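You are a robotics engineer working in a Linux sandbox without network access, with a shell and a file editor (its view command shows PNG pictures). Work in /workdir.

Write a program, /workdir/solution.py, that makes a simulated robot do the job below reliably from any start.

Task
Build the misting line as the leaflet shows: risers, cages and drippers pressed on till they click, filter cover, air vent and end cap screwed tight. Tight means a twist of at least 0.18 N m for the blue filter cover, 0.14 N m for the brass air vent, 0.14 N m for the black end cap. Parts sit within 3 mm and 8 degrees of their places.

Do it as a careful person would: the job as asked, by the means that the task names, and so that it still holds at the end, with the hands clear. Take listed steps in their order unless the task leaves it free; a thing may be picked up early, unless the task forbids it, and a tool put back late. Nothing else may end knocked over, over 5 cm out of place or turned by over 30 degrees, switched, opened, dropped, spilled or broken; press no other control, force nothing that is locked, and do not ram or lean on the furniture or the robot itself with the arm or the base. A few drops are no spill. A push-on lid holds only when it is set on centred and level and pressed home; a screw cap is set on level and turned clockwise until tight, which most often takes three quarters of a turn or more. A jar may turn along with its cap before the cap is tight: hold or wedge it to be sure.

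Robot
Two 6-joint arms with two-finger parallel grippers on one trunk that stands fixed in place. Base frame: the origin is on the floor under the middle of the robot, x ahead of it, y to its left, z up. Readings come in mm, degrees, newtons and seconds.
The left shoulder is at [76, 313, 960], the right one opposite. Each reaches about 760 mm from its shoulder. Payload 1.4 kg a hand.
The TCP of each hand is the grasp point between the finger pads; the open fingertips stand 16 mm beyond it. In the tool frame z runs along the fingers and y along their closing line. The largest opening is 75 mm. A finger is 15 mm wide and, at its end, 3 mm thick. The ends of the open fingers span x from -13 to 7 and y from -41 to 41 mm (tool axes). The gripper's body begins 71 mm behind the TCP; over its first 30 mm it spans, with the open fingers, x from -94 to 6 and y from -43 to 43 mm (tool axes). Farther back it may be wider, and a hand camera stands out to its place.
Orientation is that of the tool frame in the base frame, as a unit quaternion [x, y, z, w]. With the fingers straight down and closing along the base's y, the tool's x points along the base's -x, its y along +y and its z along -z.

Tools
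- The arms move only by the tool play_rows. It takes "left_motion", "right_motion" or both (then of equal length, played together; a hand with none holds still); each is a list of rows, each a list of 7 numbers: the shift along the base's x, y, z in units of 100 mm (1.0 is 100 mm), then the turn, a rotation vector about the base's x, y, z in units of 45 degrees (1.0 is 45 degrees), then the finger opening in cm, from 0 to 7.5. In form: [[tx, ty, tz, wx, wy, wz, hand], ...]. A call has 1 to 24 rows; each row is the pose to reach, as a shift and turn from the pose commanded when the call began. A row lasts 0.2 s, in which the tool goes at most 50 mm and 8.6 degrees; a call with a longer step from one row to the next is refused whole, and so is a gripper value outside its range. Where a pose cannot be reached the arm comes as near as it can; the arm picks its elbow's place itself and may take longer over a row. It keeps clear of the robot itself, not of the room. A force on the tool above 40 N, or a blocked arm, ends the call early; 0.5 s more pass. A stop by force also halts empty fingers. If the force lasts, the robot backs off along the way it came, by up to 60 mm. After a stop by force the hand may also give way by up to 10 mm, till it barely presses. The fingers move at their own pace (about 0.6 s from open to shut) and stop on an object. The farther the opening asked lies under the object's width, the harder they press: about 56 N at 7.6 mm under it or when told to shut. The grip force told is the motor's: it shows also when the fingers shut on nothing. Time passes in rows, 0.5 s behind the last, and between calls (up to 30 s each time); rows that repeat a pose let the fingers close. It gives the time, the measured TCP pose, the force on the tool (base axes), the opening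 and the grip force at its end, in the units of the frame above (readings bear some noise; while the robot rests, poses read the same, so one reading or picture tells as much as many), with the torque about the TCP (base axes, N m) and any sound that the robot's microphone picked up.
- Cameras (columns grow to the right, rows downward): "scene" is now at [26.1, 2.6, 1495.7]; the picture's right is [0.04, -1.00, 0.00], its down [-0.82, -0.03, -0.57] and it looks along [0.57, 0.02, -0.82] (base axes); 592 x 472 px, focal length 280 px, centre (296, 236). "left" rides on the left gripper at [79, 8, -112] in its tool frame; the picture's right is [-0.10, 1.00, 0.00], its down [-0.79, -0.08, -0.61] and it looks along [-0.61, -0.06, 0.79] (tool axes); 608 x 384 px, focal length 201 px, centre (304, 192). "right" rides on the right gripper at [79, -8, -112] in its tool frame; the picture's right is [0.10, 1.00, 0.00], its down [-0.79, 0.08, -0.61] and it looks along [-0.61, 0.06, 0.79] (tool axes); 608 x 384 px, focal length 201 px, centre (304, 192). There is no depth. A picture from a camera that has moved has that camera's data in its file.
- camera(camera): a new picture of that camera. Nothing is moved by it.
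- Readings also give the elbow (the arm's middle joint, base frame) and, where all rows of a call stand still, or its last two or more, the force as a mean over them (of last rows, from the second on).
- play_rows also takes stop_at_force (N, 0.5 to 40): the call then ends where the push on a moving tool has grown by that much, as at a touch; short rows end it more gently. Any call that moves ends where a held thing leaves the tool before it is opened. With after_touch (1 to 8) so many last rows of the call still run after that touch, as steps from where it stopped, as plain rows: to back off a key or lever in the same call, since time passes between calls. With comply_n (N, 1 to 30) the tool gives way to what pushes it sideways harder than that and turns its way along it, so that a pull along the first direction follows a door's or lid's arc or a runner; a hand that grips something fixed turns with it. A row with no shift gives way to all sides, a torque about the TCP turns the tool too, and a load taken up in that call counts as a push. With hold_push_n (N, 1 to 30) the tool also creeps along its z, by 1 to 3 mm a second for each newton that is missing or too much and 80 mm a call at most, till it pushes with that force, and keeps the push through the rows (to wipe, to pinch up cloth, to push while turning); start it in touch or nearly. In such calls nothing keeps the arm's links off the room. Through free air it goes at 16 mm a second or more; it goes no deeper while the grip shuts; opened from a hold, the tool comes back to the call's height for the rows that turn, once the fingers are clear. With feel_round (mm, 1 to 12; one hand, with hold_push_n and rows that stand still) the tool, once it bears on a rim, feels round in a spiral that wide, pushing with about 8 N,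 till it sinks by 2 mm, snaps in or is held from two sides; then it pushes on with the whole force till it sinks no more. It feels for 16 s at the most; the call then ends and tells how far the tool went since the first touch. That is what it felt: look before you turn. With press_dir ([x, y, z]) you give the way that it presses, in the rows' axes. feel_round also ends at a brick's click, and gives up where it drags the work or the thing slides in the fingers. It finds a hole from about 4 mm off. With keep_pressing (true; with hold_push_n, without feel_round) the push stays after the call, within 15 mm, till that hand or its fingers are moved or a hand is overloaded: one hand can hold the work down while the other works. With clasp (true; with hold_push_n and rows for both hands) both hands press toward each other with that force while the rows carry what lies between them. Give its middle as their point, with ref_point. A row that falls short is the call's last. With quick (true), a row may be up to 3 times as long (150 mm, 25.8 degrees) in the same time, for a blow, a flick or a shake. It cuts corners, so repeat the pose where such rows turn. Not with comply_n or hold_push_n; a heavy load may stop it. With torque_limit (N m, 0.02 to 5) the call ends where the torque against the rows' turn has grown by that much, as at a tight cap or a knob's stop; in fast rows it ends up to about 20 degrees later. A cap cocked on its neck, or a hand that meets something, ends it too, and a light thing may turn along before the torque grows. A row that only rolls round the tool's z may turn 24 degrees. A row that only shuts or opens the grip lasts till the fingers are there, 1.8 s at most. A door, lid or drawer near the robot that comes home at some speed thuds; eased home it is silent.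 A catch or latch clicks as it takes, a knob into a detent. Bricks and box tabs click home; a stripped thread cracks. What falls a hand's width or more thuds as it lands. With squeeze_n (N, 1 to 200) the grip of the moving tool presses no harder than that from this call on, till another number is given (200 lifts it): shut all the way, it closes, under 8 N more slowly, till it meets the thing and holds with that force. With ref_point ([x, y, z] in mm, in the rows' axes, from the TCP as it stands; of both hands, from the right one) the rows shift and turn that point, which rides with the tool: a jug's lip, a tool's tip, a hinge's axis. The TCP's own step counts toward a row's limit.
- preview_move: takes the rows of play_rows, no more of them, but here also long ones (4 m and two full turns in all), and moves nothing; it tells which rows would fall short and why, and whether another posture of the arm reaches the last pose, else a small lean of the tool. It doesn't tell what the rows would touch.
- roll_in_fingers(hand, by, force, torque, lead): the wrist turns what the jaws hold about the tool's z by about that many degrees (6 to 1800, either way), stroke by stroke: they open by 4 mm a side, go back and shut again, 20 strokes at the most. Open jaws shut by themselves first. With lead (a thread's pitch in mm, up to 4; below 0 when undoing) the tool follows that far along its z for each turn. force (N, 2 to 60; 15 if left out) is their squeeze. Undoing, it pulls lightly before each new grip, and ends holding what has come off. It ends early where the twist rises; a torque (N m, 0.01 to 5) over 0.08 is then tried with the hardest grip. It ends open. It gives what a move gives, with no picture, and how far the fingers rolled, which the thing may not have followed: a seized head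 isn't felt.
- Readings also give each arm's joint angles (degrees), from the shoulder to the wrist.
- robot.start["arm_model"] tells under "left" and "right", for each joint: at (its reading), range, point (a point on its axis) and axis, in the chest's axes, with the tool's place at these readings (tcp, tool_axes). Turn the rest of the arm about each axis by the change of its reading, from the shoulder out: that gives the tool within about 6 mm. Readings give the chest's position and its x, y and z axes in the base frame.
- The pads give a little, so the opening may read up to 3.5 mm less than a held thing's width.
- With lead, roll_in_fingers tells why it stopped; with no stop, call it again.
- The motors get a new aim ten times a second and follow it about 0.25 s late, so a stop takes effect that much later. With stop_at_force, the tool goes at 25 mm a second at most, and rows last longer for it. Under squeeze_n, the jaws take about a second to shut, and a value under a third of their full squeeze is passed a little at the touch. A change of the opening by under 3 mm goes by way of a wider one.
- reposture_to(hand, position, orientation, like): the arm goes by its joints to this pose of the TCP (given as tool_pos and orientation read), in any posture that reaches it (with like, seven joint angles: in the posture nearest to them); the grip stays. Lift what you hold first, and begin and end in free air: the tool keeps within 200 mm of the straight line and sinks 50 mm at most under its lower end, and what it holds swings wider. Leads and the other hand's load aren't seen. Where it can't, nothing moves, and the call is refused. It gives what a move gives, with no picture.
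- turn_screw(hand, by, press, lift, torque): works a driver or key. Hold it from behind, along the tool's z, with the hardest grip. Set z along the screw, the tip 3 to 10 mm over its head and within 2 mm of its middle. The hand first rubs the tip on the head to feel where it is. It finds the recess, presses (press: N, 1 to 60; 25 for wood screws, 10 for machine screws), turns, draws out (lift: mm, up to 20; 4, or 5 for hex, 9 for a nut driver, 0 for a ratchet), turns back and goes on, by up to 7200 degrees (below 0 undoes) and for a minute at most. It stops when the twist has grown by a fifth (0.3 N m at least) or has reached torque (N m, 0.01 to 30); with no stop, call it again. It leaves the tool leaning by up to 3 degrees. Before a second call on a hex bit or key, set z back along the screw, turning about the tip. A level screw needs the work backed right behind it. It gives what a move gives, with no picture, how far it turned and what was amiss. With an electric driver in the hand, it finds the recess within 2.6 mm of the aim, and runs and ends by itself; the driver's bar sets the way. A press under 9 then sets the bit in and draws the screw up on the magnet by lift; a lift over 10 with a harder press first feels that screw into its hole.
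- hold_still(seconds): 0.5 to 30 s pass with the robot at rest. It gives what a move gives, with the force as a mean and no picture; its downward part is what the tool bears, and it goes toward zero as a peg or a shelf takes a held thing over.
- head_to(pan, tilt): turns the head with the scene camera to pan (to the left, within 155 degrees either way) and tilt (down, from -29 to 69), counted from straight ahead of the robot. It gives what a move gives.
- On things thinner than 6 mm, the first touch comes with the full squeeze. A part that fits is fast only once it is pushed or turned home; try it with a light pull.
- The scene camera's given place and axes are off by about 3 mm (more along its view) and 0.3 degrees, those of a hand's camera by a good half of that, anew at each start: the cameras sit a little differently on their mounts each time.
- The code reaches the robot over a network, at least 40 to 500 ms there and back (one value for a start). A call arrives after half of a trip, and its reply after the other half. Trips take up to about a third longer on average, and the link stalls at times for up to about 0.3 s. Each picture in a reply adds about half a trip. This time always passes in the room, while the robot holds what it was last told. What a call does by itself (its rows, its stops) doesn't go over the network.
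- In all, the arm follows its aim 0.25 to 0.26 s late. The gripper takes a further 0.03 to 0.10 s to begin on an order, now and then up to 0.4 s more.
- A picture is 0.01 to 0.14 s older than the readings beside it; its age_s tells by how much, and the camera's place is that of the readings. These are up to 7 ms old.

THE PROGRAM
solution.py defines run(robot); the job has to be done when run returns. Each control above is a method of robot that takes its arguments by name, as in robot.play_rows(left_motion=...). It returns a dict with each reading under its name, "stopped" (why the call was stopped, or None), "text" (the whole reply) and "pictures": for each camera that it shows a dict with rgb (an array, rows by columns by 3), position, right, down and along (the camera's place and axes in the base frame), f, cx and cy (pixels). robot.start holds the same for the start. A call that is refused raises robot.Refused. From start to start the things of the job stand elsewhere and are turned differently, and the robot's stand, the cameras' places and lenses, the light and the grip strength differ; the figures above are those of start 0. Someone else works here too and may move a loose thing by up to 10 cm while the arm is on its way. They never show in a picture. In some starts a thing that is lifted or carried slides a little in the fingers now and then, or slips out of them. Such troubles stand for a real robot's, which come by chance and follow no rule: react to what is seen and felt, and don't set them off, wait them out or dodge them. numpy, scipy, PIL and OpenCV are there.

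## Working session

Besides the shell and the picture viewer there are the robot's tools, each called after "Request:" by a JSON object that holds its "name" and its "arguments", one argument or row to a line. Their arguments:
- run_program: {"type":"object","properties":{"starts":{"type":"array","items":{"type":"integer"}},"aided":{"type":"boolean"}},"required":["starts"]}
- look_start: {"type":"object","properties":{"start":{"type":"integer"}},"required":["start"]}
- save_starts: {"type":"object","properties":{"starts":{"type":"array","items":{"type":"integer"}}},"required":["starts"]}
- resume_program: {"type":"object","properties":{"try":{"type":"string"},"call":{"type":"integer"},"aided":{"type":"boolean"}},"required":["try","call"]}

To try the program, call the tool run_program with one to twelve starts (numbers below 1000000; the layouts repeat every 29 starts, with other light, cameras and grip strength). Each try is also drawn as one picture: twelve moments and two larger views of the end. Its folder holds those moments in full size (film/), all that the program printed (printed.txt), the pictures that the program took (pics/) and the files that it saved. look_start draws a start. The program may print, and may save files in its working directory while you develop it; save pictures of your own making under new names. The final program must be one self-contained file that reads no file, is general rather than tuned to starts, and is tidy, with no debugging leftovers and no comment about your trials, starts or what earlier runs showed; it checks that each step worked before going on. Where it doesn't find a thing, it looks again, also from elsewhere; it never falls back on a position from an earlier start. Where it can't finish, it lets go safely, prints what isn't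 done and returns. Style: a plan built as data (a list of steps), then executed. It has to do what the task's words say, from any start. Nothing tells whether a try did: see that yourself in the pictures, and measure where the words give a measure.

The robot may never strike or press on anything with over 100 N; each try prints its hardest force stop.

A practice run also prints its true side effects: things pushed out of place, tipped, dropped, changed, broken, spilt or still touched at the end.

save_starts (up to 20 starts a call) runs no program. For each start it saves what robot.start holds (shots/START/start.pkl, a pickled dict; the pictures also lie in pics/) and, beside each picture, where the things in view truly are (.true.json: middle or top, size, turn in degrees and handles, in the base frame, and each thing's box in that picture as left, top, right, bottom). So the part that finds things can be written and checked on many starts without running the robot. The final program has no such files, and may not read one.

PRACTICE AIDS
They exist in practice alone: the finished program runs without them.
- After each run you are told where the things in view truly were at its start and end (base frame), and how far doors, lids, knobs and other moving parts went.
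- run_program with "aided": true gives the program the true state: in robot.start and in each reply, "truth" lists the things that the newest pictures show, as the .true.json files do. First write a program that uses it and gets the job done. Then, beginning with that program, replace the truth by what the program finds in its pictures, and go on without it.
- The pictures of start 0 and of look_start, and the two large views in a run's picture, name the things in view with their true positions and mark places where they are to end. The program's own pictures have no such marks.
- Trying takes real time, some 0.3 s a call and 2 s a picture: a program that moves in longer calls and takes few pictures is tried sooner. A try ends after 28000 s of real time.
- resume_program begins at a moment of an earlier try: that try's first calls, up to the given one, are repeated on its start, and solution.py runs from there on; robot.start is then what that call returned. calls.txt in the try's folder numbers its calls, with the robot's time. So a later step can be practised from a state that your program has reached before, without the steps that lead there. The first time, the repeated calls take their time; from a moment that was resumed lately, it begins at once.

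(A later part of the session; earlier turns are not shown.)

```bash
cd /workdir/dev; ls; wc -l src/*.py; cat src/1_geometry.py src/2_kit.py
```

```text
__pycache__
b3.py
build.sh
bundle.py
bundle2.py
calib.py
drive.py
dry.py
exp.py
fingfit.py
geo.py
grip.py
harness.py
jfit.py
jlog.py
kfit.py
kfit2.py
kin.py
main.py
mkworlds.py
ov.py
par.sh
parshapes.py
plot.py
refilter.py
rep.py
rig.py
src
tcol.py
tfind.py
tleaf.py
tsurvey.py
  207 src/1_geometry.py
  111 src/2_kit.py
  196 src/3_vision.py
  243 src/4_world.py
  207 src/5_arm.py
  182 src/6_rig.py
  178 src/7_handling.py
  220 src/8_job.py
 1544 total
"""Builds the misting line of the leaflet.

The program keeps a model of the table: every part as a simple solid, and the
errors of both arms and all cameras.  A Kalman filter corrects it with the
outlines in each picture.  PLAN, at the end, lists the steps.
Lengths are in mm, angles in radians unless a name says otherwise.
"""
import functools
import itertools
from collections import namedtuple

import cv2
import numpy as np
from scipy.spatial import ConvexHull
from scipy.spatial.transform import Rotation

def note(*a, **k): pass  # DEV
DEG = np.pi / 180
UP = np.array([0.0, 0.0, 1.0])
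TABLE = 740.0


# ---------------------------------------------------------------- poses

def unit(v):
    v = np.asarray(v, float)
    return v / np.maximum(np.linalg.norm(v, axis=-1, keepdims=True), 1e-9)


def skew(v):
    return np.array([[0, -v[2], v[1]], [v[2], 0, -v[0]], [-v[1], v[0], 0]])


def rot(v):
    angle = np.sqrt(np.dot(v, v)) + 1e-12
    k = skew(v) / angle
    return np.eye(3) + np.sin(angle) * k + (1 - np.cos(angle)) * k @ k


def turn_of(R):
    return Rotation.from_matrix(R).as_rotvec()


def aiming(a, b):
    """The shortest rotation that takes direction a to direction b."""
    axis = np.cross(a, b)
    return rot(unit(axis) * np.arctan2(np.linalg.norm(axis), np.dot(a, b)))


def pose(t=(0, 0, 0), R=np.eye(3)):
    T = np.eye(4)
    T[:3, :3], T[:3, 3] = R, t
    return T


def inverse(T):
    return pose(-T[:3, 3] @ T[:3, :3], T[:3, :3].T)


def carry(T, points):
    return np.asarray(points, float) @ T[:3, :3].T + T[:3, 3]


def raised(T, height):
    return pose(UP * height) @ T


def adjoint(T):
    R = T[:3, :3]
    return np.block([[R, skew(T[:3, 3]) @ R], [0 * R, R]])


def gap(A, B):
    """Shift and turn that lead from pose A to pose B."""
    return np.r_[B[:3, 3] - A[:3, 3], turn_of(B[:3, :3] @ A[:3, :3].T)]


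def moved(T, step):
    return pose(T[:3, 3] + step[:3], rot(step[3:]) @ T[:3, :3])


def swung(T, point, angle):
    """The pose turned about the plumb line through a point."""
    return pose(point, rot(UP * angle)) @ pose(-point) @ T


def tool_axes(heading, tilt):
    """Fingers leaning forward from straight down by tilt, closing level."""
    return rot(UP * heading) @ rot([0, -tilt, 0]) @ np.diag([-1.0, 1.0, -1.0])


def heading_of(T):
    return np.arctan2(-T[0, 1], T[1, 1])


def spread(level, height, lean, yaw=0.0):
    """The covariance of a pose, from deviations in mm and degrees."""
    return np.diag([level, level, height, lean * DEG, lean * DEG, yaw * DEG]) ** 2


# ---------------------------------------------------------------- solids

VAGUE = (np.nan,) * 3       # the colour of what hides things but has no usable outline


class Lathe:
    """A solid of revolution; its profile (r, z[, colour]) runs out, up and in."""

    def __init__(self, colour, profile, at=(0, 0, 0), R=np.eye(3)):
        self.at, self.R, self.tone = np.array(at, float), R, colour
        self.r, self.z = np.array([p[:2] for p in profile], float).T
        self.colours = np.array([p[2] if p[2:] else colour for p in profile[1:]], float)
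        self.dr, self.dz = np.diff(self.r), np.diff(self.z)
        self.middle = self.at + R[:, 2] * (self.z.min() + self.z.max()) / 2
        self.size = np.hypot(self.r.max(), np.ptp(self.z) / 2)
        self.corners = np.vstack([self.circle(r, z, 12)[0] for r, z in zip(self.r, self.z)]) @ R.T + at

    @staticmethod
    def circle(r, z, count):
        a = np.arange(count) * 2 * np.pi / count
        return np.c_[r * np.cos(a), r * np.sin(a), z + 0 * a], np.c_[-np.sin(a), np.cos(a), 0 * a]

    def hit(self, eye, rays):
        """Distance, colour and normal where each ray meets the solid."""
        o, d = (eye - self.at) @ self.R, rays @ self.R
        r0, z0, flat = self.r[:-1], self.z[:-1], self.dz == 0
        rise, run = np.where(flat, 1, self.dz), np.where(flat, self.dr, 1)
        k, dz = self.dr / rise, d[:, 2:] + 1e-12
        ro, oo = r0 + k * (o[2] - z0), o[:2] @ o[:2]
        dd, od = (d[:, :2] ** 2).sum(1)[:, None], (d[:, :2] @ o[:2])[:, None]
        a, b = dd - (k * dz) ** 2 + 1e-12, od - ro * k * dz
        root = b * b - a * (oo - ro * ro)
        t = np.where(flat, (z0 - o[2]) / dz, (-b - np.sign(rise) * np.sqrt(np.abs(root))) / a)
        f = np.where(flat, (np.sqrt(np.abs(oo + t * (2 * od + t * dd))) - r0) / run, (o[2] + t * dz - z0) / rise)
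        t = np.where((f >= 0) & (f <= 1) & (t > 1) & (flat | (root > 0)), t, np.inf)
        face, t = t.argmin(1), t.min(1)
        out = unit(o[:2] + np.minimum(t, 1e4)[:, None] * d[:, :2])
        return t, self.colours[face], unit(np.c_[out * self.dz[face, None], -self.dr[face]]) @ self.R.T

    def outline(self, eye, step):
        """Points and tangents of the rims and of the flanks as seen from eye."""
        e = (eye - self.at) @ self.R
        lines = [self.circle(r, z, int(min(2 * np.pi * r / step, 90)))
                 for r, z in zip(self.r, self.z) if r > step]
        for r, z, dr, dz in zip(self.r, self.z, self.dr, self.dz):
            count = int(min(dz / step + 0.3, 40))
            cosine = (r + dr / dz * (e[2] - z)) / np.hypot(e[0], e[1]) if count > 0 else 1
            if abs(cosine) < 1:
                for a in np.arctan2(e[1], e[0]) + np.arccos(cosine) * np.array([1, -1]):
                    out = np.array([np.cos(a), np.sin(a), 0])
                    lines.append(segment(r * out + z * UP, dr * out + dz * UP, count))
        return [(points @ self.R.T + self.at, along @ self.R.T) for points, along in lines]

    def distance(self, points):
        p = (points - self.at) @ self.R
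        wall = self.dz > 0
        out = np.hypot(p[:, :1], p[:, 1:2]) - np.maximum(self.r[:-1], self.r[1:])[wall]
        beyond = np.maximum(self.z[:-1][wall] - p[:, 2:], p[:, 2:] - self.z[1:][wall])
        return np.where((out > 0) & (beyond > 0), np.hypot(out, beyond), np.maximum(out, beyond)).min(1)


class Block:
    """A convex solid, given by its corners."""

    def __init__(self, colour, corners):
        self.corners, self.tone = np.array(corners, float), colour
        self.planes = np.unique(ConvexHull(self.corners).equations.round(5), axis=0)
        on = np.abs(self.corners @ self.planes[:, :3].T + self.planes[:, 3]) < 0.01
        self.edges = [(a, b - a) for (a, i), (b, j) in itertools.combinations(zip(self.corners, on), 2)
                      if (i & j).sum() >= 2]
        self.middle = (self.corners.min(0) + self.corners.max(0)) / 2
        self.size = np.linalg.norm(self.corners - self.middle, axis=1).max()

    def hit(self, eye, rays):
        normals = self.planes[:, :3]
        facing = rays @ normals.T + 1e-12
        t = -(normals @ eye + self.planes[:, 3]) / facing
        enter = np.where(facing < 0, t, -np.inf)
        first = enter.max(1)
        first[(first > np.where(facing > 0, t, np.inf).min(1)) | (first < 1)] = np.inf
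        return first, np.tile(np.array(self.tone, float), (len(rays), 1)), normals[enter.argmax(1)]

    def outline(self, eye, step):
        return [segment(start, run, int(min(np.linalg.norm(run) / step + 0.7, 50))) for start, run in self.edges]

    def distance(self, points):
        return (points @ self.planes[:, :3].T + self.planes[:, 3]).max(1)


def segment(start, run, count):
    return start + (np.arange(count)[:, None] + 0.5) / max(count, 1) * run, np.tile(unit(run), (count, 1))


def box(colour, xs, ys, zs):
    return Block(colour, list(itertools.product(xs, ys, zs)))


def rod(colour, start, end, radius):
    run = np.subtract(end, start)
    length = np.linalg.norm(run)
    return Lathe(colour, [(0, 0), (radius, 0), (radius, length), (0, length)], start, aiming(UP, unit(run)))


def shade(colour, factor=0.3):
    return tuple(factor * c for c in colour)


# ---------------------------------------------------------------- the kit

RED, GREEN, BLUE, YELLOW = (185, 62, 55), (62, 135, 62), (62, 98, 172), (215, 180, 55)
ORANGE, BRASS, WOOD, NAVY = (215, 120, 52), (190, 138, 35), (185, 148, 98), (72, 102, 155)
WHITE, GREY, DARK, BLACK = (245, 243, 240), (140, 144, 148), (82, 85, 88), (58, 58, 58)
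PAPER, TABLE_TOP = (215, 212, 196), (150, 141, 124)

# Distance of each socket from the filter, along the line.
FILTER, VENT, END = 0, 72, 400
GREEN_PORT, YELLOW_PORT, BLUE_PORT, RED_PORTS = 130, 190, 250, (303, 345)


def riser(colour):
    return [Lathe(colour, [(0, 0), (4.9, 0), (4.9, 14), (9.5, 14), (9.5, 19), (6.75, 19), (6.75, 75), (14.7, 75),
                           (14.7, 78), (10.75, 78), (10.75, 87.8), (7.3, 87.8), (7.3, 78, shade(colour)),
                           (0, 78, shade(colour))])]


def manifold():
    def neck(x, body, shoulder, thread, top, bore):
        return Lathe(DARK, [(0, 11.4), (body, 11.4), (body, shoulder), (thread, shoulder), (thread, top), (bore, top),
                            (bore, 45, shade(DARK)), (0, 45, shade(DARK))], (x, 0, 0))

    pieces = [box(shade(WOOD, 0.93), (-59.5, 439.5), (-42.1, 42.1), (0, 11.4)),
              rod(shade(DARK, 0.85), (0, 0, 30), (END, 0, 30), 12), rod(ORANGE, (-52, 0, 30), (0, 0, 30), 8.1),
              neck(FILTER, 26.9, 55, 19.6, 72, 13.5), neck(VENT, 12.9, 52, 7.15, 63, 4.1),
              neck(END, 16.45, 52, 10.7, 64, 9.55)]
    pieces += [box(WHITE, (x - 5, x + 5), (-16.8, 16.8), (11.4, 42.6)) for x in (101, 278)]
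    for x, colour in zip((GREEN_PORT, YELLOW_PORT, BLUE_PORT) + RED_PORTS, (GREEN, YELLOW, BLUE, RED, RED)):
        pieces.append(rod(DARK, (x - 13, 0, 30), (x + 13, 0, 30), 14.35))
        pieces.append(Lathe(colour, [(0, 30), (10.4, 30), (10.4, 62), (5.3, 62), (5.3, 48, shade(colour)),
                                     (0, 48, shade(colour))], (x, 0, 0)))
    return pieces


SHAPES = {
    "manifold": manifold(),
    "leaflet": [Block(PAPER, [(x, y, z) for x in (-210, 210) for y, z in ((-96, 0), (97, 0), (49, 265))])],
    "riser block": [box(WOOD, (-110, 110), (-22.5, 22.5), (0, 20))],
    "nozzle block": [box(WOOD, (-65, 65), (-22.5, 22.5), (0, 20))],
    "seal stand": [Lathe(WOOD, [(0, 0), (24.5, 0), (24.5, 15.7), (18.9, 15.7, shade(WOOD, 0.4)),
                                (18.9, 19, shade(WOOD, 0.5)), (0, 19)])],
    "seal": [Lathe((175, 70, 58), [(21.9, 0), (27.15, 0), (27.15, 4), (21.9, 4), (21.9, 0, shade(RED))])],
    "screen": [Lathe(WHITE, [(8.85, 0), (12.55, 0), (12.55, 6.7), (11.5, 6.7), (11.5, 63.2, (135, 133, 125)),
                             (12.55, 63.2), (12.55, 69.9), (8.85, 69.9), (8.85, 0, shade(WHITE))])],
    "cover": [Lathe(NAVY, [(0, 0), (27.45, 0), (27.45, 19), (25.5, 19), (24.4, 68.3), (19.9, 78),
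                           (0, 78, shade(NAVY, 1.2))])],
    "end cap": [Lathe(BLACK, [(0, 0), (16.7, 0), (16.7, 16.8), (0, 16.8, shade(BLACK, 1.2))])],
    "vent": [Lathe(BRASS, [(0, 0), (13.4, 0), (13.4, 34.8), (5, 38.1), (5, 44), (0, 44)])],
    "dripper": [Lathe(RED, [(0, 0), (4.9, 0), (4.9, 14.4), (11.85, 14.4), (11.85, 26.3), (3.1, 26.3),
                            (2.25, 36.2, BLACK), (0, 36.2, BLACK)])],
    "green riser": riser(GREEN),
    "yellow riser": riser(YELLOW),
    "blue riser": riser(BLUE),
    "nozzle": [Lathe(ORANGE, [(0, 0), (7.1, 0), (7.1, 10.2, shade(ORANGE, 0.8)), (8.1, 10.2), (8.1, 20), (2.45, 20),
                              (2.45, 26), (1.5, 28), (0, 28.4)])],
    "spinner": [Lathe(WHITE, [(3.1, 0), (7.66, 0), (7.66, 10), (3.1, 10), (3.1, 0, shade(WHITE))])],
    "cage": [Lathe(shade(GREY, 0.8), [(11.45, 0), (14.65, 0), (14.65, 8.5), (11.45, 8.5),
                                      (11.45, 0, shade(GREY, 0.5))]),
             Lathe(GREY, [(0, 33), (14.7, 33), (14.7, 40), (8, 42.5, shade(GREY, 1.15)),
                          (0, 43.3, shade(GREY, 1.15))])],
}

# The parts that come in holders, each with the place of its foot there, and those that stand on the table.
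PACKED = {"riser block": [("yellow riser", -90, 6), ("blue riser", -45, 6), ("green riser", 0, 6),
                          ("dripper", 45, 6), ("dripper", 90, 6)],
          "nozzle block": [("nozzle", x, 14) for x in (-43.3, 0, 43.3)],
          "seal stand": [("seal", 0, 15.7)]}
LOOSE = ["cover", "vent", "screen"] + ["cage"] * 3 + ["end cap"] + ["spinner"] * 3
YAWS = {"manifold": range(-130, -49, 3), "leaflet": range(-130, -49, 4), "riser block": range(0, 360, 6),
        "nozzle block": range(0, 180, 7)}


# How each part is held: the height on it of the pinch between the fingertips, and its width there.
GRIPS = {"seal": (1.5, 54.3), "screen": (60, 25), "cover": (48, 50), "end cap": (7, 33.4), "vent": (24, 26.8),
         "dripper": (20, 23.7), "green riser": (83, 21.5), "yellow riser": (83, 21.5), "blue riser": (83, 21.5),
         "nozzle": (15.2, 16.2), "spinner": (5.2, 15.3), "cage": (33, 29.4)}
PINCH = np.array([2.5, 0, 13])      # in the tool's frame


def height_of(kind):
    return max(piece.corners[:, 2].max() for piece in SHAPES[kind])


def hand_shape(width):
    """The two fingers, and the rest of the hand that its camera sees, in the tool's frame."""
    def slab(colour, side, rows):
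        return Block(colour, [(x, side * (width / 2 + y), z) for z, far, outer in rows
                              for x in (6.2, far) for y in (0.155 - 0.049 * z, outer)])

    fingers = [slab(BLACK, side, rows) for side in (1, -1) for rows in (
        [(15, -1.9, 2.85), (8, -11.7, 4.05), (-5, -24.3, 6.3), (-12, -30, 7.5)], [(-12, -30, 7.5), (-44, -56, 20.7)])]
    rest = [slab(VAGUE, side, [(-43, -60, 22), (-71, -94, 33)]) for side in (1, -1)]
    rest += [box(VAGUE, (-94, 9), (-46, 46), (-102, -57)), rod(VAGUE, (-44, 0, -240), (-44, 0, -100), 33)]
    return fingers, rest


@functools.lru_cache(maxsize=None)
def hand_points(width):
    """Points on the edges and faces of the whole hand, to test it for room."""
    fingers, rest = hand_shape(width)
    backs = [Block(VAGUE, [(x, side * (width / 2 + y), z) for x, z, outer in ((-7, 15, 3), (-21, 0, 6), (-94, -56, 26))
                           for y in (2, outer)] + [(6, side * (width / 2 + 2), -56)]) for side in (1, -1)]
    lens = Block(VAGUE, [(x, y, z) for x, z in ((68, -118), (88, -104), (104, -123), (85, -138)) for y in (-28, 28)])
    blocks = fingers + backs + rest[:3] + [lens, box(VAGUE, (-15, 75), (-18, 18), (-129, -117))]
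    lines = [(block.corners, None) for block in blocks]
    for block in blocks:
        lines += block.outline(None, 4 if block in fingers else 10)
    return np.vstack([points for points, _ in lines] + [rest[3].corners])
```

```bash
cd /workdir/dev; cat src/3_vision.py src/4_world.py
```

```text
# ---------------------------------------------------------------- pictures

CHANNELS = np.array([[0.577, 0.577, 0.577], [1.2, 0, -1.2], [-0.7, 1.4, -0.7]], np.float32)

# The stretches of outline that a picture should show of one body: place, normal, the colour step
# across it, which side the body lies on, and how the place follows a small move of the body.
Outline = namedtuple("Outline", "uv normal step side slope")
Fit = namedtuple("Fit", "score twist info pull")


def picture_pose(picture):
    u, _, v = np.linalg.svd(np.c_[picture["right"], picture["down"], picture["along"]])
    return pose(picture["position"], u @ v)


class View:
    """A picture, with its colours balanced on the table's top."""

    def __init__(self, picture, camera):
        self.camera, self.pose, self.f = camera, camera.pose, picture["f"]
        self.centre = np.array([picture["cx"], picture["cy"]]) - 0.5
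        self.corner = np.array(picture["rgb"].shape[1::-1]) - 1
        self.rgb = self.balanced(np.asarray(picture["rgb"], np.float32))
        self.light = cv2.GaussianBlur((self.rgb / 255) ** 2.2, (0, 0), 0.6)
        self.slopes = {}

    def balanced(self, rgb):
        tone = np.log((rgb[2::4, 2::4] + 1) / TABLE_TOP)
        rays = self.rays(np.argwhere(tone[..., 0] < np.inf)[:, ::-1] * 4 + 2).reshape(tone.shape)
        floor = self.pose[:3, 3] + rays * (TABLE - self.pose[2, 3]) / np.minimum(rays[..., 2:], -0.01)
        table = (np.abs(floor[..., :2] - [550, 0]) < [200, 500]).all(2)
        gain = np.zeros(3)
        for tint, bright in ((0.35, 0.55), (0.15, 0.4), (0.09, 0.35)):
            plain = table & (np.ptp(tone - gain, axis=2) < tint) & (np.abs((tone - gain).mean(2)) < bright)
            gain = np.median(tone[plain], axis=0) if plain.sum() > 60 else gain
        near = cv2.GaussianBlur(np.dstack([(tone - gain) * plain[..., None], plain]), (0, 0), 5)
        gain = gain + near[..., :3] / (near[..., 3:] + 0.03)
        return rgb * cv2.resize(np.exp(-gain).astype(np.float32), rgb.shape[1::-1])

    def project(self, points):
        c = (points - self.pose[:3, 3]) @ self.pose[:3, :3]
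        return c[..., :2] / np.maximum(c[..., 2:], 1) * self.f + self.centre, c[..., 2]

    def rays(self, uv):
        return unit(np.c_[(uv - self.centre) / self.f, np.ones(len(uv))]) @ self.pose[:3, :3].T

    def slope(self, points, T):
        """Pixels that points move by, for a small shift and turn of the frame T."""
        c = carry(inverse(self.pose), points)
        lens = np.concatenate([np.broadcast_to(np.eye(2), (len(c), 2, 2)), -(c[:, :2] / c[:, 2:])[:, :, None]], 2)
        shift = lens * (self.f / c[:, 2, None, None]) @ self.pose[:3, :3].T @ T[:3, :3]
        return np.concatenate([shift, np.cross(carry(inverse(T), points)[:, None], shift)], 2)

    def match(self, line, uv, reach):
        """Offset along the normal, and quality, of the edge that lies nearest to each place."""
        s = np.arange(-reach - 0.5, reach + 0.6, 0.5)
        at, along = uv[:, None] + s[:, None] * line.normal[:, None], line.normal[:, None, ::-1] * [1, -1]
        light = sum(cv2.remap(self.light, (at + k * along).astype(np.float32), None, cv2.INTER_CUBIC,
                              borderMode=cv2.BORDER_REPLICATE) for k in (-1, 0, 1))
        light = np.maximum(light / 3, 1e-5)
        seen, wanted = 255 * light ** (1 / 2.2) @ CHANNELS.T, line.step @ CHANNELS.T
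        quality = likeness(seen[:, 2:] - seen[:, :-2], wanted[:, None], 0.12)
        edge = np.einsum("nsc,nc->ns", light[:, 2:] - light[:, :-2], wanted @ CHANNELS / (light.mean(1) + 0.01) ** 0.55)
        peak = (edge[:, 1:-1] >= edge[:, :-2]) & (edge[:, 1:-1] > edge[:, 2:])
        rank = peak * quality[:, 1:-1] * np.exp(-1.4 * (s[2:-2] / reach) ** 2)
        i, j = np.arange(len(uv)), rank.argmax(1) + 1
        a, b, c = edge[i, j - 1], edge[i, j], edge[i, j + 1]
        offset = s[j + 1] + 0.25 * np.clip((a - c) / np.minimum(a - 2 * b + c, -1e-9), -1, 1)
        before, after = light[i, j - 1].mean(1), light[i, j + 3].mean(1)
        bloom = 0.3 * (after - before) / (after + before)       # bright things look larger than they are
        return offset + bloom, quality[i, j] * (rank.max(1) > 0.02)

    def search(self, line, cov, rng, tries=400):
        """The move of a body, within cov, that lays its outline best on the picture's edges."""
        some = rng.permutation(len(line.uv))[:250]
        uv, normal, wanted = line.uv[some], line.normal[some].astype(np.float32), line.step[some] @ CHANNELS.T
        values, vectors = np.linalg.eigh(cov)
        root = vectors * np.sqrt(np.abs(values))
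        slope = (line.slope[some] @ root).reshape(-1, 6).T
        blur = np.sqrt((slope ** 2).sum() / len(uv)) / 2
        best, width = np.zeros((1, 6)), 1.3
        for count in (tries, tries // 2, tries // 3, tries // 4):
            z = np.vstack([best, best[rng.integers(len(best), size=count)] + width * rng.normal(size=(count, 6))])
            x, y = np.clip(uv + 0.5 + (z @ slope).reshape(len(z), -1, 2), 0, self.corner).astype(int).transpose(2, 0, 1)
            both = self.gradients(int(np.clip(blur * width, 1, 4)))[y, x]
            across = both[..., :3] * normal[:, :1] + both[..., 3:] * normal[:, 1:]
            fits = likeness(across, wanted.astype(np.float32), 0.15, np.linalg.norm(both, axis=2))
            best, width = z[np.argsort(0.002 * (z * z).sum(1) - fits.mean(1))[:6]], width * 0.42
        return root @ best[0]

    def gradients(self, blur):
        if blur not in self.slopes:
            down, right = np.gradient(cv2.GaussianBlur(self.rgb @ CHANNELS.T, (0, 0), blur) * 2 * blur, axis=(0, 1))
            self.slopes[blur] = np.dstack([right, down])
        return self.slopes[blur]

    def settle(self, line, twist, cov):
        """Fits a body's outline from a first guess; also tells how much the picture knows of its pose."""
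        rows = np.einsum("nk,nkj->nj", line.normal, line.slope)
        rows = np.c_[rows, 0.15 * line.side, 0.06 * line.normal]    # the whole outline may be swollen or displaced
        prior = np.eye(9)
        prior[:6, :6] = np.linalg.inv(cov + spread(0.02, 0.02, 0.02, 0.02))
        x = np.r_[twist, 0, 0, 0]
        for reach, tolerance in ((2.5, 1.2), (2, 0.7), (1.5, 0.5), (1.5, 0.4)):
            shift = line.slope @ x[:6]
            offset, quality = self.match(line, line.uv + shift, reach)
            offset += (shift * line.normal).sum(1)
            for _ in range(2):
                weight = quality / (1 + ((offset - rows @ x) / tolerance / 1.5) ** 2) ** 2
                weight *= min(1, 120 / (weight.sum() + 1)) / 0.35 ** 2
                info, pull = rows.T * weight @ rows, rows.T * weight @ offset
                x = np.linalg.solve(info + prior, pull)
        contrast = np.minimum(np.linalg.norm(line.step, axis=1), 70)
        close = np.minimum(quality / 0.5, 1) * np.exp(-((offset - rows @ x) / 0.8) ** 2)
        through = info[:6, 6:] @ np.linalg.inv(info[6:, 6:] + np.eye(3))
        return Fit(close @ contrast / (contrast.sum() + 100), x[:6],
                   info[:6, :6] - through @ info[6:, :6], pull[:6] - through @ pull[6:])

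    def fit(self, line, cov, rng, enough=0.62):
        best = self.settle(line, np.zeros(6), cov)
        if best.score < enough:
            best = max(best, self.settle(line, self.search(line, cov, rng), cov), key=lambda fit: fit.score)
        return best


def likeness(seen, wanted, share, strength=None):
    """0 to 1: how well a colour gradient agrees with the expected step."""
    size = np.linalg.norm(wanted, axis=-1)
    along = np.maximum((seen * wanted).sum(-1) / size, 0)
    strength = np.linalg.norm(seen, axis=-1) if strength is None else strength
    return (along / (strength + 2)) ** 2 * np.tanh(along / (4 + share * size))


def resemblance(rgb, colour):
    """0 to 1 for each pixel: how much more it looks like the colour than like the table."""
    def nearness(colour, luma, chroma):
        d = np.log((rgb + 12) / np.add(colour, 12, dtype=np.float32))
        mean = d.mean(-1)
        return np.exp(-0.5 * (((d - mean[..., None]) ** 2).sum(-1) / chroma ** 2 + (mean / luma) ** 2))

    near = nearness(colour, 0.3, 0.08 + 0.45 * np.log(np.add(colour, 12)).std())
    return near / (near + nearness(TABLE_TOP, 0.25, 0.06) + 0.15)


def cast(solids, eye, rays):
    """Distance, number and colour of the first of the solids, (pieces, pose), that each ray meets."""
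    depth = np.where(rays[:, 2] < -0.02, (TABLE - eye[2]) / np.minimum(rays[:, 2], -0.02), 1e4)
    who, rgb = np.full(len(rays), -1), np.tile(np.array(TABLE_TOP, float), (len(rays), 1))
    for number, (pieces, T) in enumerate(solids):
        o, d = carry(inverse(T), eye), rays @ T[:3, :3]
        for piece in pieces:
            to = piece.middle - o
            clear = to @ to - piece.size ** 2
            near = np.flatnonzero(d @ to > (np.sqrt(clear) if clear > 0 else -np.inf))
            if len(near):
                t, colour, normal = piece.hit(o, d[near])
                first = t < depth[near]
                near = near[first]
                depth[near], who[near] = t[first], number
                rgb[near] = colour[first] * (0.72 + 0.28 * normal[first] @ T[2, :3])[:, None]
    return depth, who, rgb


def outlines(view, solids, numbers):
    """For each numbered solid, the Outline that the view should show, or None."""
    eye, points, tangents, owner = view.pose[:3, 3], [np.zeros((0, 3))], [np.zeros((0, 3))], []
    for number in numbers:
        pieces, T = solids[number]
        o = carry(inverse(T), eye)
        for piece in pieces:
            distance = max(np.linalg.norm(piece.middle - o) - piece.size / 2, 40)
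            step = np.clip(piece.size * view.f / distance / 6, 1.2, 3.5) * distance / view.f
            for p, t in piece.outline(o, step):
                points.append(carry(T, p))
                tangents.append(t @ T[:3, :3].T)
                owner += [number] * len(p)
    points, tangents, owner = np.vstack(points), np.vstack(tangents), np.array(owner, int)
    uv, ahead = view.project(points)
    keep = (ahead > 20) & (uv > 4).all(1) & (uv < view.corner - 4).all(1)
    points, tangents, owner, uv = points[keep], tangents[keep], owner[keep], uv[keep]
    normal = unit(view.project(points + 0.01 * tangents)[0] - uv)[:, ::-1] * [-1, 1]
    across = uv + np.array([-1.6, -0.4, 0.4, 1.6])[:, None, None] * normal
    depth, who, rgb = (a.reshape(4, len(uv), *a.shape[1:]) for a in cast(solids, eye, view.rays(across.reshape(-1, 2))))
    distance, step = np.linalg.norm(points - eye, axis=1), rgb[2] - rgb[1]
    size, crowd = np.linalg.norm(step, axis=1), np.linalg.norm(rgb[[0, 3]] - rgb[[1, 2]], axis=2).max(0)
    side = 1.0 * (who[1] == owner) - (who[2] == owner)
    clean = ((np.abs(depth[1:3].min(0) - distance) < 2 + 0.03 * distance) & (who[1:3] == owner).any(0)
             & (size > np.where(side, 14, 22)) & (crowd < 0.45 * size))
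    found = []
    for number in numbers:
        k = clean & (owner == number)
        found.append(Outline(uv[k], normal[k], step[k], side[k], view.slope(points[k], solids[number][1]))
                     if k.sum() >= 8 else None)
    return found


# ---------------------------------------------------------------- the model of the table

STANDING, IN_HOLE = spread(3, 0.1, 0.2, 2), spread(0.7, 0.2, 2.5)
WORK_AREA = np.mgrid[300:930:3, -540:540:3].transpose(1, 2, 0).astype(np.float32)


class Body:
    """A part, holder or camera whose pose, given in its parent's frame, the filter estimates."""
    jumps = 0  # DEV

    def __init__(self, world, kind):
        self.world, self.kind, self.pieces = world, kind, SHAPES.get(kind, [])
        self.slot = world.enrol(self, 6)
        self.parent = self.local = self.slack = self.score = None
        self.misses, self.not_at, self.sure, self.fitted = 0, [], True, False

    @property
    def known(self):
        return self.local is not None and (self.parent is None or self.parent.known)

    @property
    def pose(self):
        return self.parent.pose @ self.local if self.parent else self.local

    def put(self, parent, local, doubt, slack=None):
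        """Sets the pose anew. The slack is how far it may jump from one picture to the next."""
        self.parent, self.local, self.slack = parent, local, doubt if slack is None else slack
        self.misses = 0
        self.world.cov[self.slot, :] = self.world.cov[:, self.slot] = 0
        self.loosen(doubt)

    def loosen(self, doubt):
        self.world.cov[self.slot, self.slot] += doubt

    def jacobian(self):
        J = self.parent.jacobian() if self.parent else np.zeros((6, len(self.world.cov)))
        J[:, self.slot] += adjoint(self.pose)
        return J

    def nudge(self, step):
        if self.local is not None:
            self.local = self.local @ pose(step[:3], rot(step[3:]))

    def family(self):
        """The body and the parts in it, each with its pose in the body's frame."""
        return [(self, np.eye(4))] + [(part, part.local) for part in self.world.bodies
                                      if part.parent is self and part.local is not None]


def joined(lines, frame):
    """The outlines of several bodies as one, moving with a common frame."""
    lines = [line._replace(slope=line.slope @ adjoint(inverse(body.pose) @ frame)) for body, line in lines]
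    return Outline(*map(np.concatenate, zip(*lines)))


class World:
    """Everything the program believes, and the Kalman filter that corrects it."""

    def __init__(self):
        self.cov, self.members, self.arms = np.zeros((0, 0)), [], []
        self.rng = np.random.default_rng(0)
        self.bodies = [Body(self, kind) for kind in ["manifold", "leaflet", *PACKED, *LOOSE]]
        self.line, self.range = self.bodies[0], 220
        for holder, parts in PACKED.items():
            for kind, x, z in parts:
                self.bodies.append(Body(self, kind))
                self.bodies[-1].put(self.of_kind(holder)[0], pose((x, 0, z)), IN_HOLE)

    def enrol(self, member, count):
        self.members.append(member)
        self.cov = np.pad(self.cov, (0, count))
        return slice(len(self.cov) - count, len(self.cov))

    def of_kind(self, kind):
        return [body for body in self.bodies if body.kind == kind]

    def nudge(self, step):
        for member in self.members:
            member.nudge(step[member.slot])

    def solids(self):
        """The bodies that have a pose, and their solids followed by those of the arms."""
        bodies = [arm.fingers for arm in self.arms] + [body for body in self.bodies if body.known]
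        return bodies, [(body.pieces, body.pose) for body in bodies] + [s for arm in self.arms for s in arm.solids()]

    def sights(self, view):
        """Each body that the view should show, its outline, and how the states move it before the camera."""
        bodies, solids = self.solids()
        own, camera = view.camera.parent, view.camera.jacobian()
        numbers = [i for i, body in enumerate(bodies)
                   if body.kind != "fingers" or body.parent is own and not own.load]
        seen = [(bodies[i], line) for i, line in zip(numbers, outlines(view, solids, numbers)) if line]
        seen.sort(key=lambda pair: (pair[0].kind != "fingers", pair[0].kind == "leaflet", pair[0] is not self.line,
                                    -len(pair[1].uv)))
        return [(body, line, adjoint(inverse(body.pose)) @ (body.jacobian() - camera)) for body, line in seen]

    def align(self, view):
        """A first correction of an unsure camera, from all that stands on the table together."""
        lines = [(body, line) for body, line, _ in self.sights(view)
                 if body.kind != "leaflet" and body.parent not in self.arms]
        if lines:
            whole = joined(lines, self.line.pose)
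            H = adjoint(inverse(self.line.pose)) @ (self.line.jacobian() - view.camera.jacobian())
            cov = H @ self.cov @ H.T
            doubt = np.sqrt(np.median(np.einsum("nki,ij,nkj->n", whole.slope, cov, whole.slope)))
            if doubt > 2:
                twist = view.search(whole, cov, self.rng, 2500 if doubt > 5 else 600)
                return self.cov @ H.T @ np.linalg.solve(cov + 1e-9 * np.eye(6), twist)
        return np.zeros(len(self.cov))

    def observe(self, view):
        """Corrects the model by one picture, and scores every body that it should show."""
        total = self.align(view) if self.line.known else np.zeros(len(self.cov))
        self.nudge(total)
        for _ in range(3):
            view.pose = view.camera.pose
            step, cov, shift = -total, self.cov.copy(), 0
            for body in self.bodies:
                body.score = None
            for body, line, H in self.sights(view):
                mean, doubt = H @ step, H @ cov @ H.T
                fit = view.fit(line, doubt + np.outer(mean, mean), self.rng)
                if body.slack.any() and fit.score < 0.8:
                    jump = view.fit(line, doubt + np.outer(mean, mean) + body.slack, self.rng)
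                    if jump.score > max(fit.score + 0.1, 0.55):
                        fit, doubt = jump, doubt + body.slack
                        cov[body.slot, body.slot] += body.slack
                        body.jumps += 1  # DEV
                body.score = fit.score
                if fit.score < 0.4:
                    continue
                pull, gain = fit.pull - fit.info @ mean, np.linalg.inv(np.eye(6) + fit.info @ doubt)
                gain = cov @ H.T @ gain
                step = step + gain @ pull
                cov -= gain @ fit.info @ H @ cov
                shift = max(shift, np.abs(line.slope @ fit.twist).mean())
            self.nudge(step)
            total += step
            if shift < 0.8:
                break
        self.cov, view.pose = (cov + cov.T) / 2, view.camera.pose
        for body in self.bodies:
            if body.score is not None:
                body.misses = body.misses + 1 if body.score < (0.3 if body.sure else 0.45) else 0

    def proposals(self, view, body, turns, count):
        """Free places on the table where the picture has the colours of the body, turned in one of these ways."""
        painted = np.zeros_like(view.rgb) + np.float32(TABLE_TOP)
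        for pieces, T in self.solids()[1]:
            for piece in pieces:
                uv, ahead = view.project(carry(T, piece.corners))
                if (ahead > 5).sum() > 2:
                    hull = cv2.convexHull(np.clip(uv[ahead > 5], -9000, 9000).round().astype(np.int32))
                    cv2.fillConvexPoly(painted, hull, VAGUE if piece.tone == PAPER else piece.tone)
        corners = np.vstack([piece.corners for piece in body.pieces])
        size, middle = np.ptp(corners, axis=0).max(), (corners.min(0) + corners.max(0)) / 2
        stride, centre = 1 if size < 100 else 2, [550, 0, TABLE]
        grid, maps, found = WORK_AREA[::stride, ::stride], {}, []
        floor = carry(inverse(view.pose), np.dstack([grid, 0 * grid[..., 0] + TABLE])).astype(np.float32)
        allowed = np.ones(grid.shape[:2], bool)
        if self.line.known and body.kind != "leaflet":
            place = carry(inverse(self.line.pose), np.dstack([grid, 0 * allowed]))
            allowed = (np.abs(place[..., 0] - 200) < self.range + 180) & (place[..., 1] < self.range)
        for spot in body.not_at:
            allowed &= np.linalg.norm(grid - spot, axis=2) > 12
        for R in turns:
            lift = UP * -(corners @ R.T)[:, 2].min() - (R @ middle) * [1, 1, 0]
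            score = np.zeros(grid.shape[:2], np.float32)
            for point, colour, weight in self.sample(body, pose(lift + centre, R), view.pose[:3, 3]):
                if colour not in maps:
                    free = np.nan_to_num(1 - resemblance(painted, colour) / 0.87)
                    maps[colour] = (resemblance(view.rgb, colour) * free + 0.15 * (1 - free)).astype(np.float32)
                c = floor + np.float32((point - centre) @ view.pose[:3, :3])
                uv = c[..., :2] / np.maximum(c[..., 2:], 1) * np.float32(view.f) + np.float32(view.centre)
                score += weight * cv2.remap(maps[colour], uv, None, cv2.INTER_LINEAR)
            score -= 0.7 * cv2.GaussianBlur(score, (0, 0), min(size, 90) / 3 / stride)
            peaks = (score == cv2.dilate(score, np.ones((9, 9)))) & (score > 0.12) & allowed
            found += [(s, pose(lift + [*xy, TABLE], R)) for s, xy in zip(score[peaks], grid[peaks])]
        found.sort(key=lambda pair: -pair[0])
        free = ((s, T) for s, T in found if self.room(carry(T, corners[::3]), floor=False).min() > -4)
        return list(itertools.islice(free, count))

    def sample(self, body, T, eye):
        """Some points of the body and its parts that the eye sees, with their colours and weights."""
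        solids, points, tones = [(member.pieces, T @ local) for member, local in body.family()], [], []
        pieces = [(number, piece, at) for number, (pieces, at) in enumerate(solids) for piece in pieces]
        for number, piece, at in pieces:
            mix = self.rng.dirichlet([0.6 / len(piece.corners) ** 0.5] * len(piece.corners), 150)
            rays = unit(carry(at, mix @ piece.corners) - eye)
            depth, who, rgb = cast([solids[number]], eye, rays)
            own = (who == 0) & (np.abs(np.log(rgb / piece.tone)).max(1) < 0.3)
            points += list((eye + rays * depth[:, None])[own][:max(36 // len(pieces), 2)])
            tones += [piece.tone] * (len(points) - len(tones))
        return [(point, tone, 1 / tones.count(tone) / len(set(tones))) for point, tone in zip(points, tones)]

    def trial(self, view, body, doubt):
        """Moves a body, with the parts in it, onto the nearest outline that fits. Gives the score."""
        members, score = [member for member, _ in body.family()], 0
        for _ in range(2):
            bodies, solids = self.solids()
            lines = outlines(view, solids, [bodies.index(member) for member in members])
            if any(lines):
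                whole = joined([pair for pair in zip(members, lines) if pair[1]], body.pose)
                fit = view.fit(whole, doubt, self.rng, 0.85)
                body.nudge(fit.twist)
                score = fit.score
        return score

    def find(self, view, body, lying=False):
        """Looks for one body, whose place isn't sure, all over a picture. Tells whether it was found."""
        if lying:
            doubt, turns = spread(3, 3, 8), [rot(UP * a * DEG) @ rot([0, 90 * DEG, 0]) for a in range(0, 360, 20)]
        else:
            doubt, turns = STANDING, [rot(UP * yaw * DEG) for yaw in YAWS.get(body.kind, [0])]
        before, body.parent, body.local = (body.parent, body.local), None, None
        best = (0.9 if body.kind in YAWS else 1.22 if view.camera.parent else 1.12, None)
        for colour, body.local in self.proposals(view, body, turns, 12 if lying else 6):
            score = self.trial(view, body, doubt * (9 if body.kind == "leaflet" else 1.7))
            if score > 0.5 and score + colour > best[0]:
                best = (score + colour, body.local)
        body.parent, body.local = before
        if best[1] is not None and not (body.known and np.linalg.norm(gap(body.pose, best[1])[:3]) < 5):
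            body.put(None, best[1], doubt, 0 * doubt if body is self.line else doubt)
        body.sure = best[1] is not None and (body.kind in YAWS or view.camera.parent is not None)
        body.best = best[0]  # DEV
        return best[1] is not None

    def room(self, points, ignore=(), floor=True):
        """Each point's distance, up to 30, from the table and from all bodies but the ignored ones."""
        least = np.minimum(points[:, 2] - TABLE, 30) if floor else np.full(len(points), 30.0)
        low, high = points.min(0), points.max(0)
        for body in self.bodies:
            if body.known and body not in ignore:
                T = body.pose
                for piece in body.pieces:
                    middle, reach = carry(T, piece.middle), (piece.size + 30) ** 2
                    if ((middle - np.clip(middle, low, high)) ** 2).sum() < reach:
                        near = np.flatnonzero(((points - middle) ** 2).sum(1) < reach)
                        if len(near):
                            least[near] = np.minimum(least[near], piece.distance(carry(inverse(T), points[near])))
        return least
```

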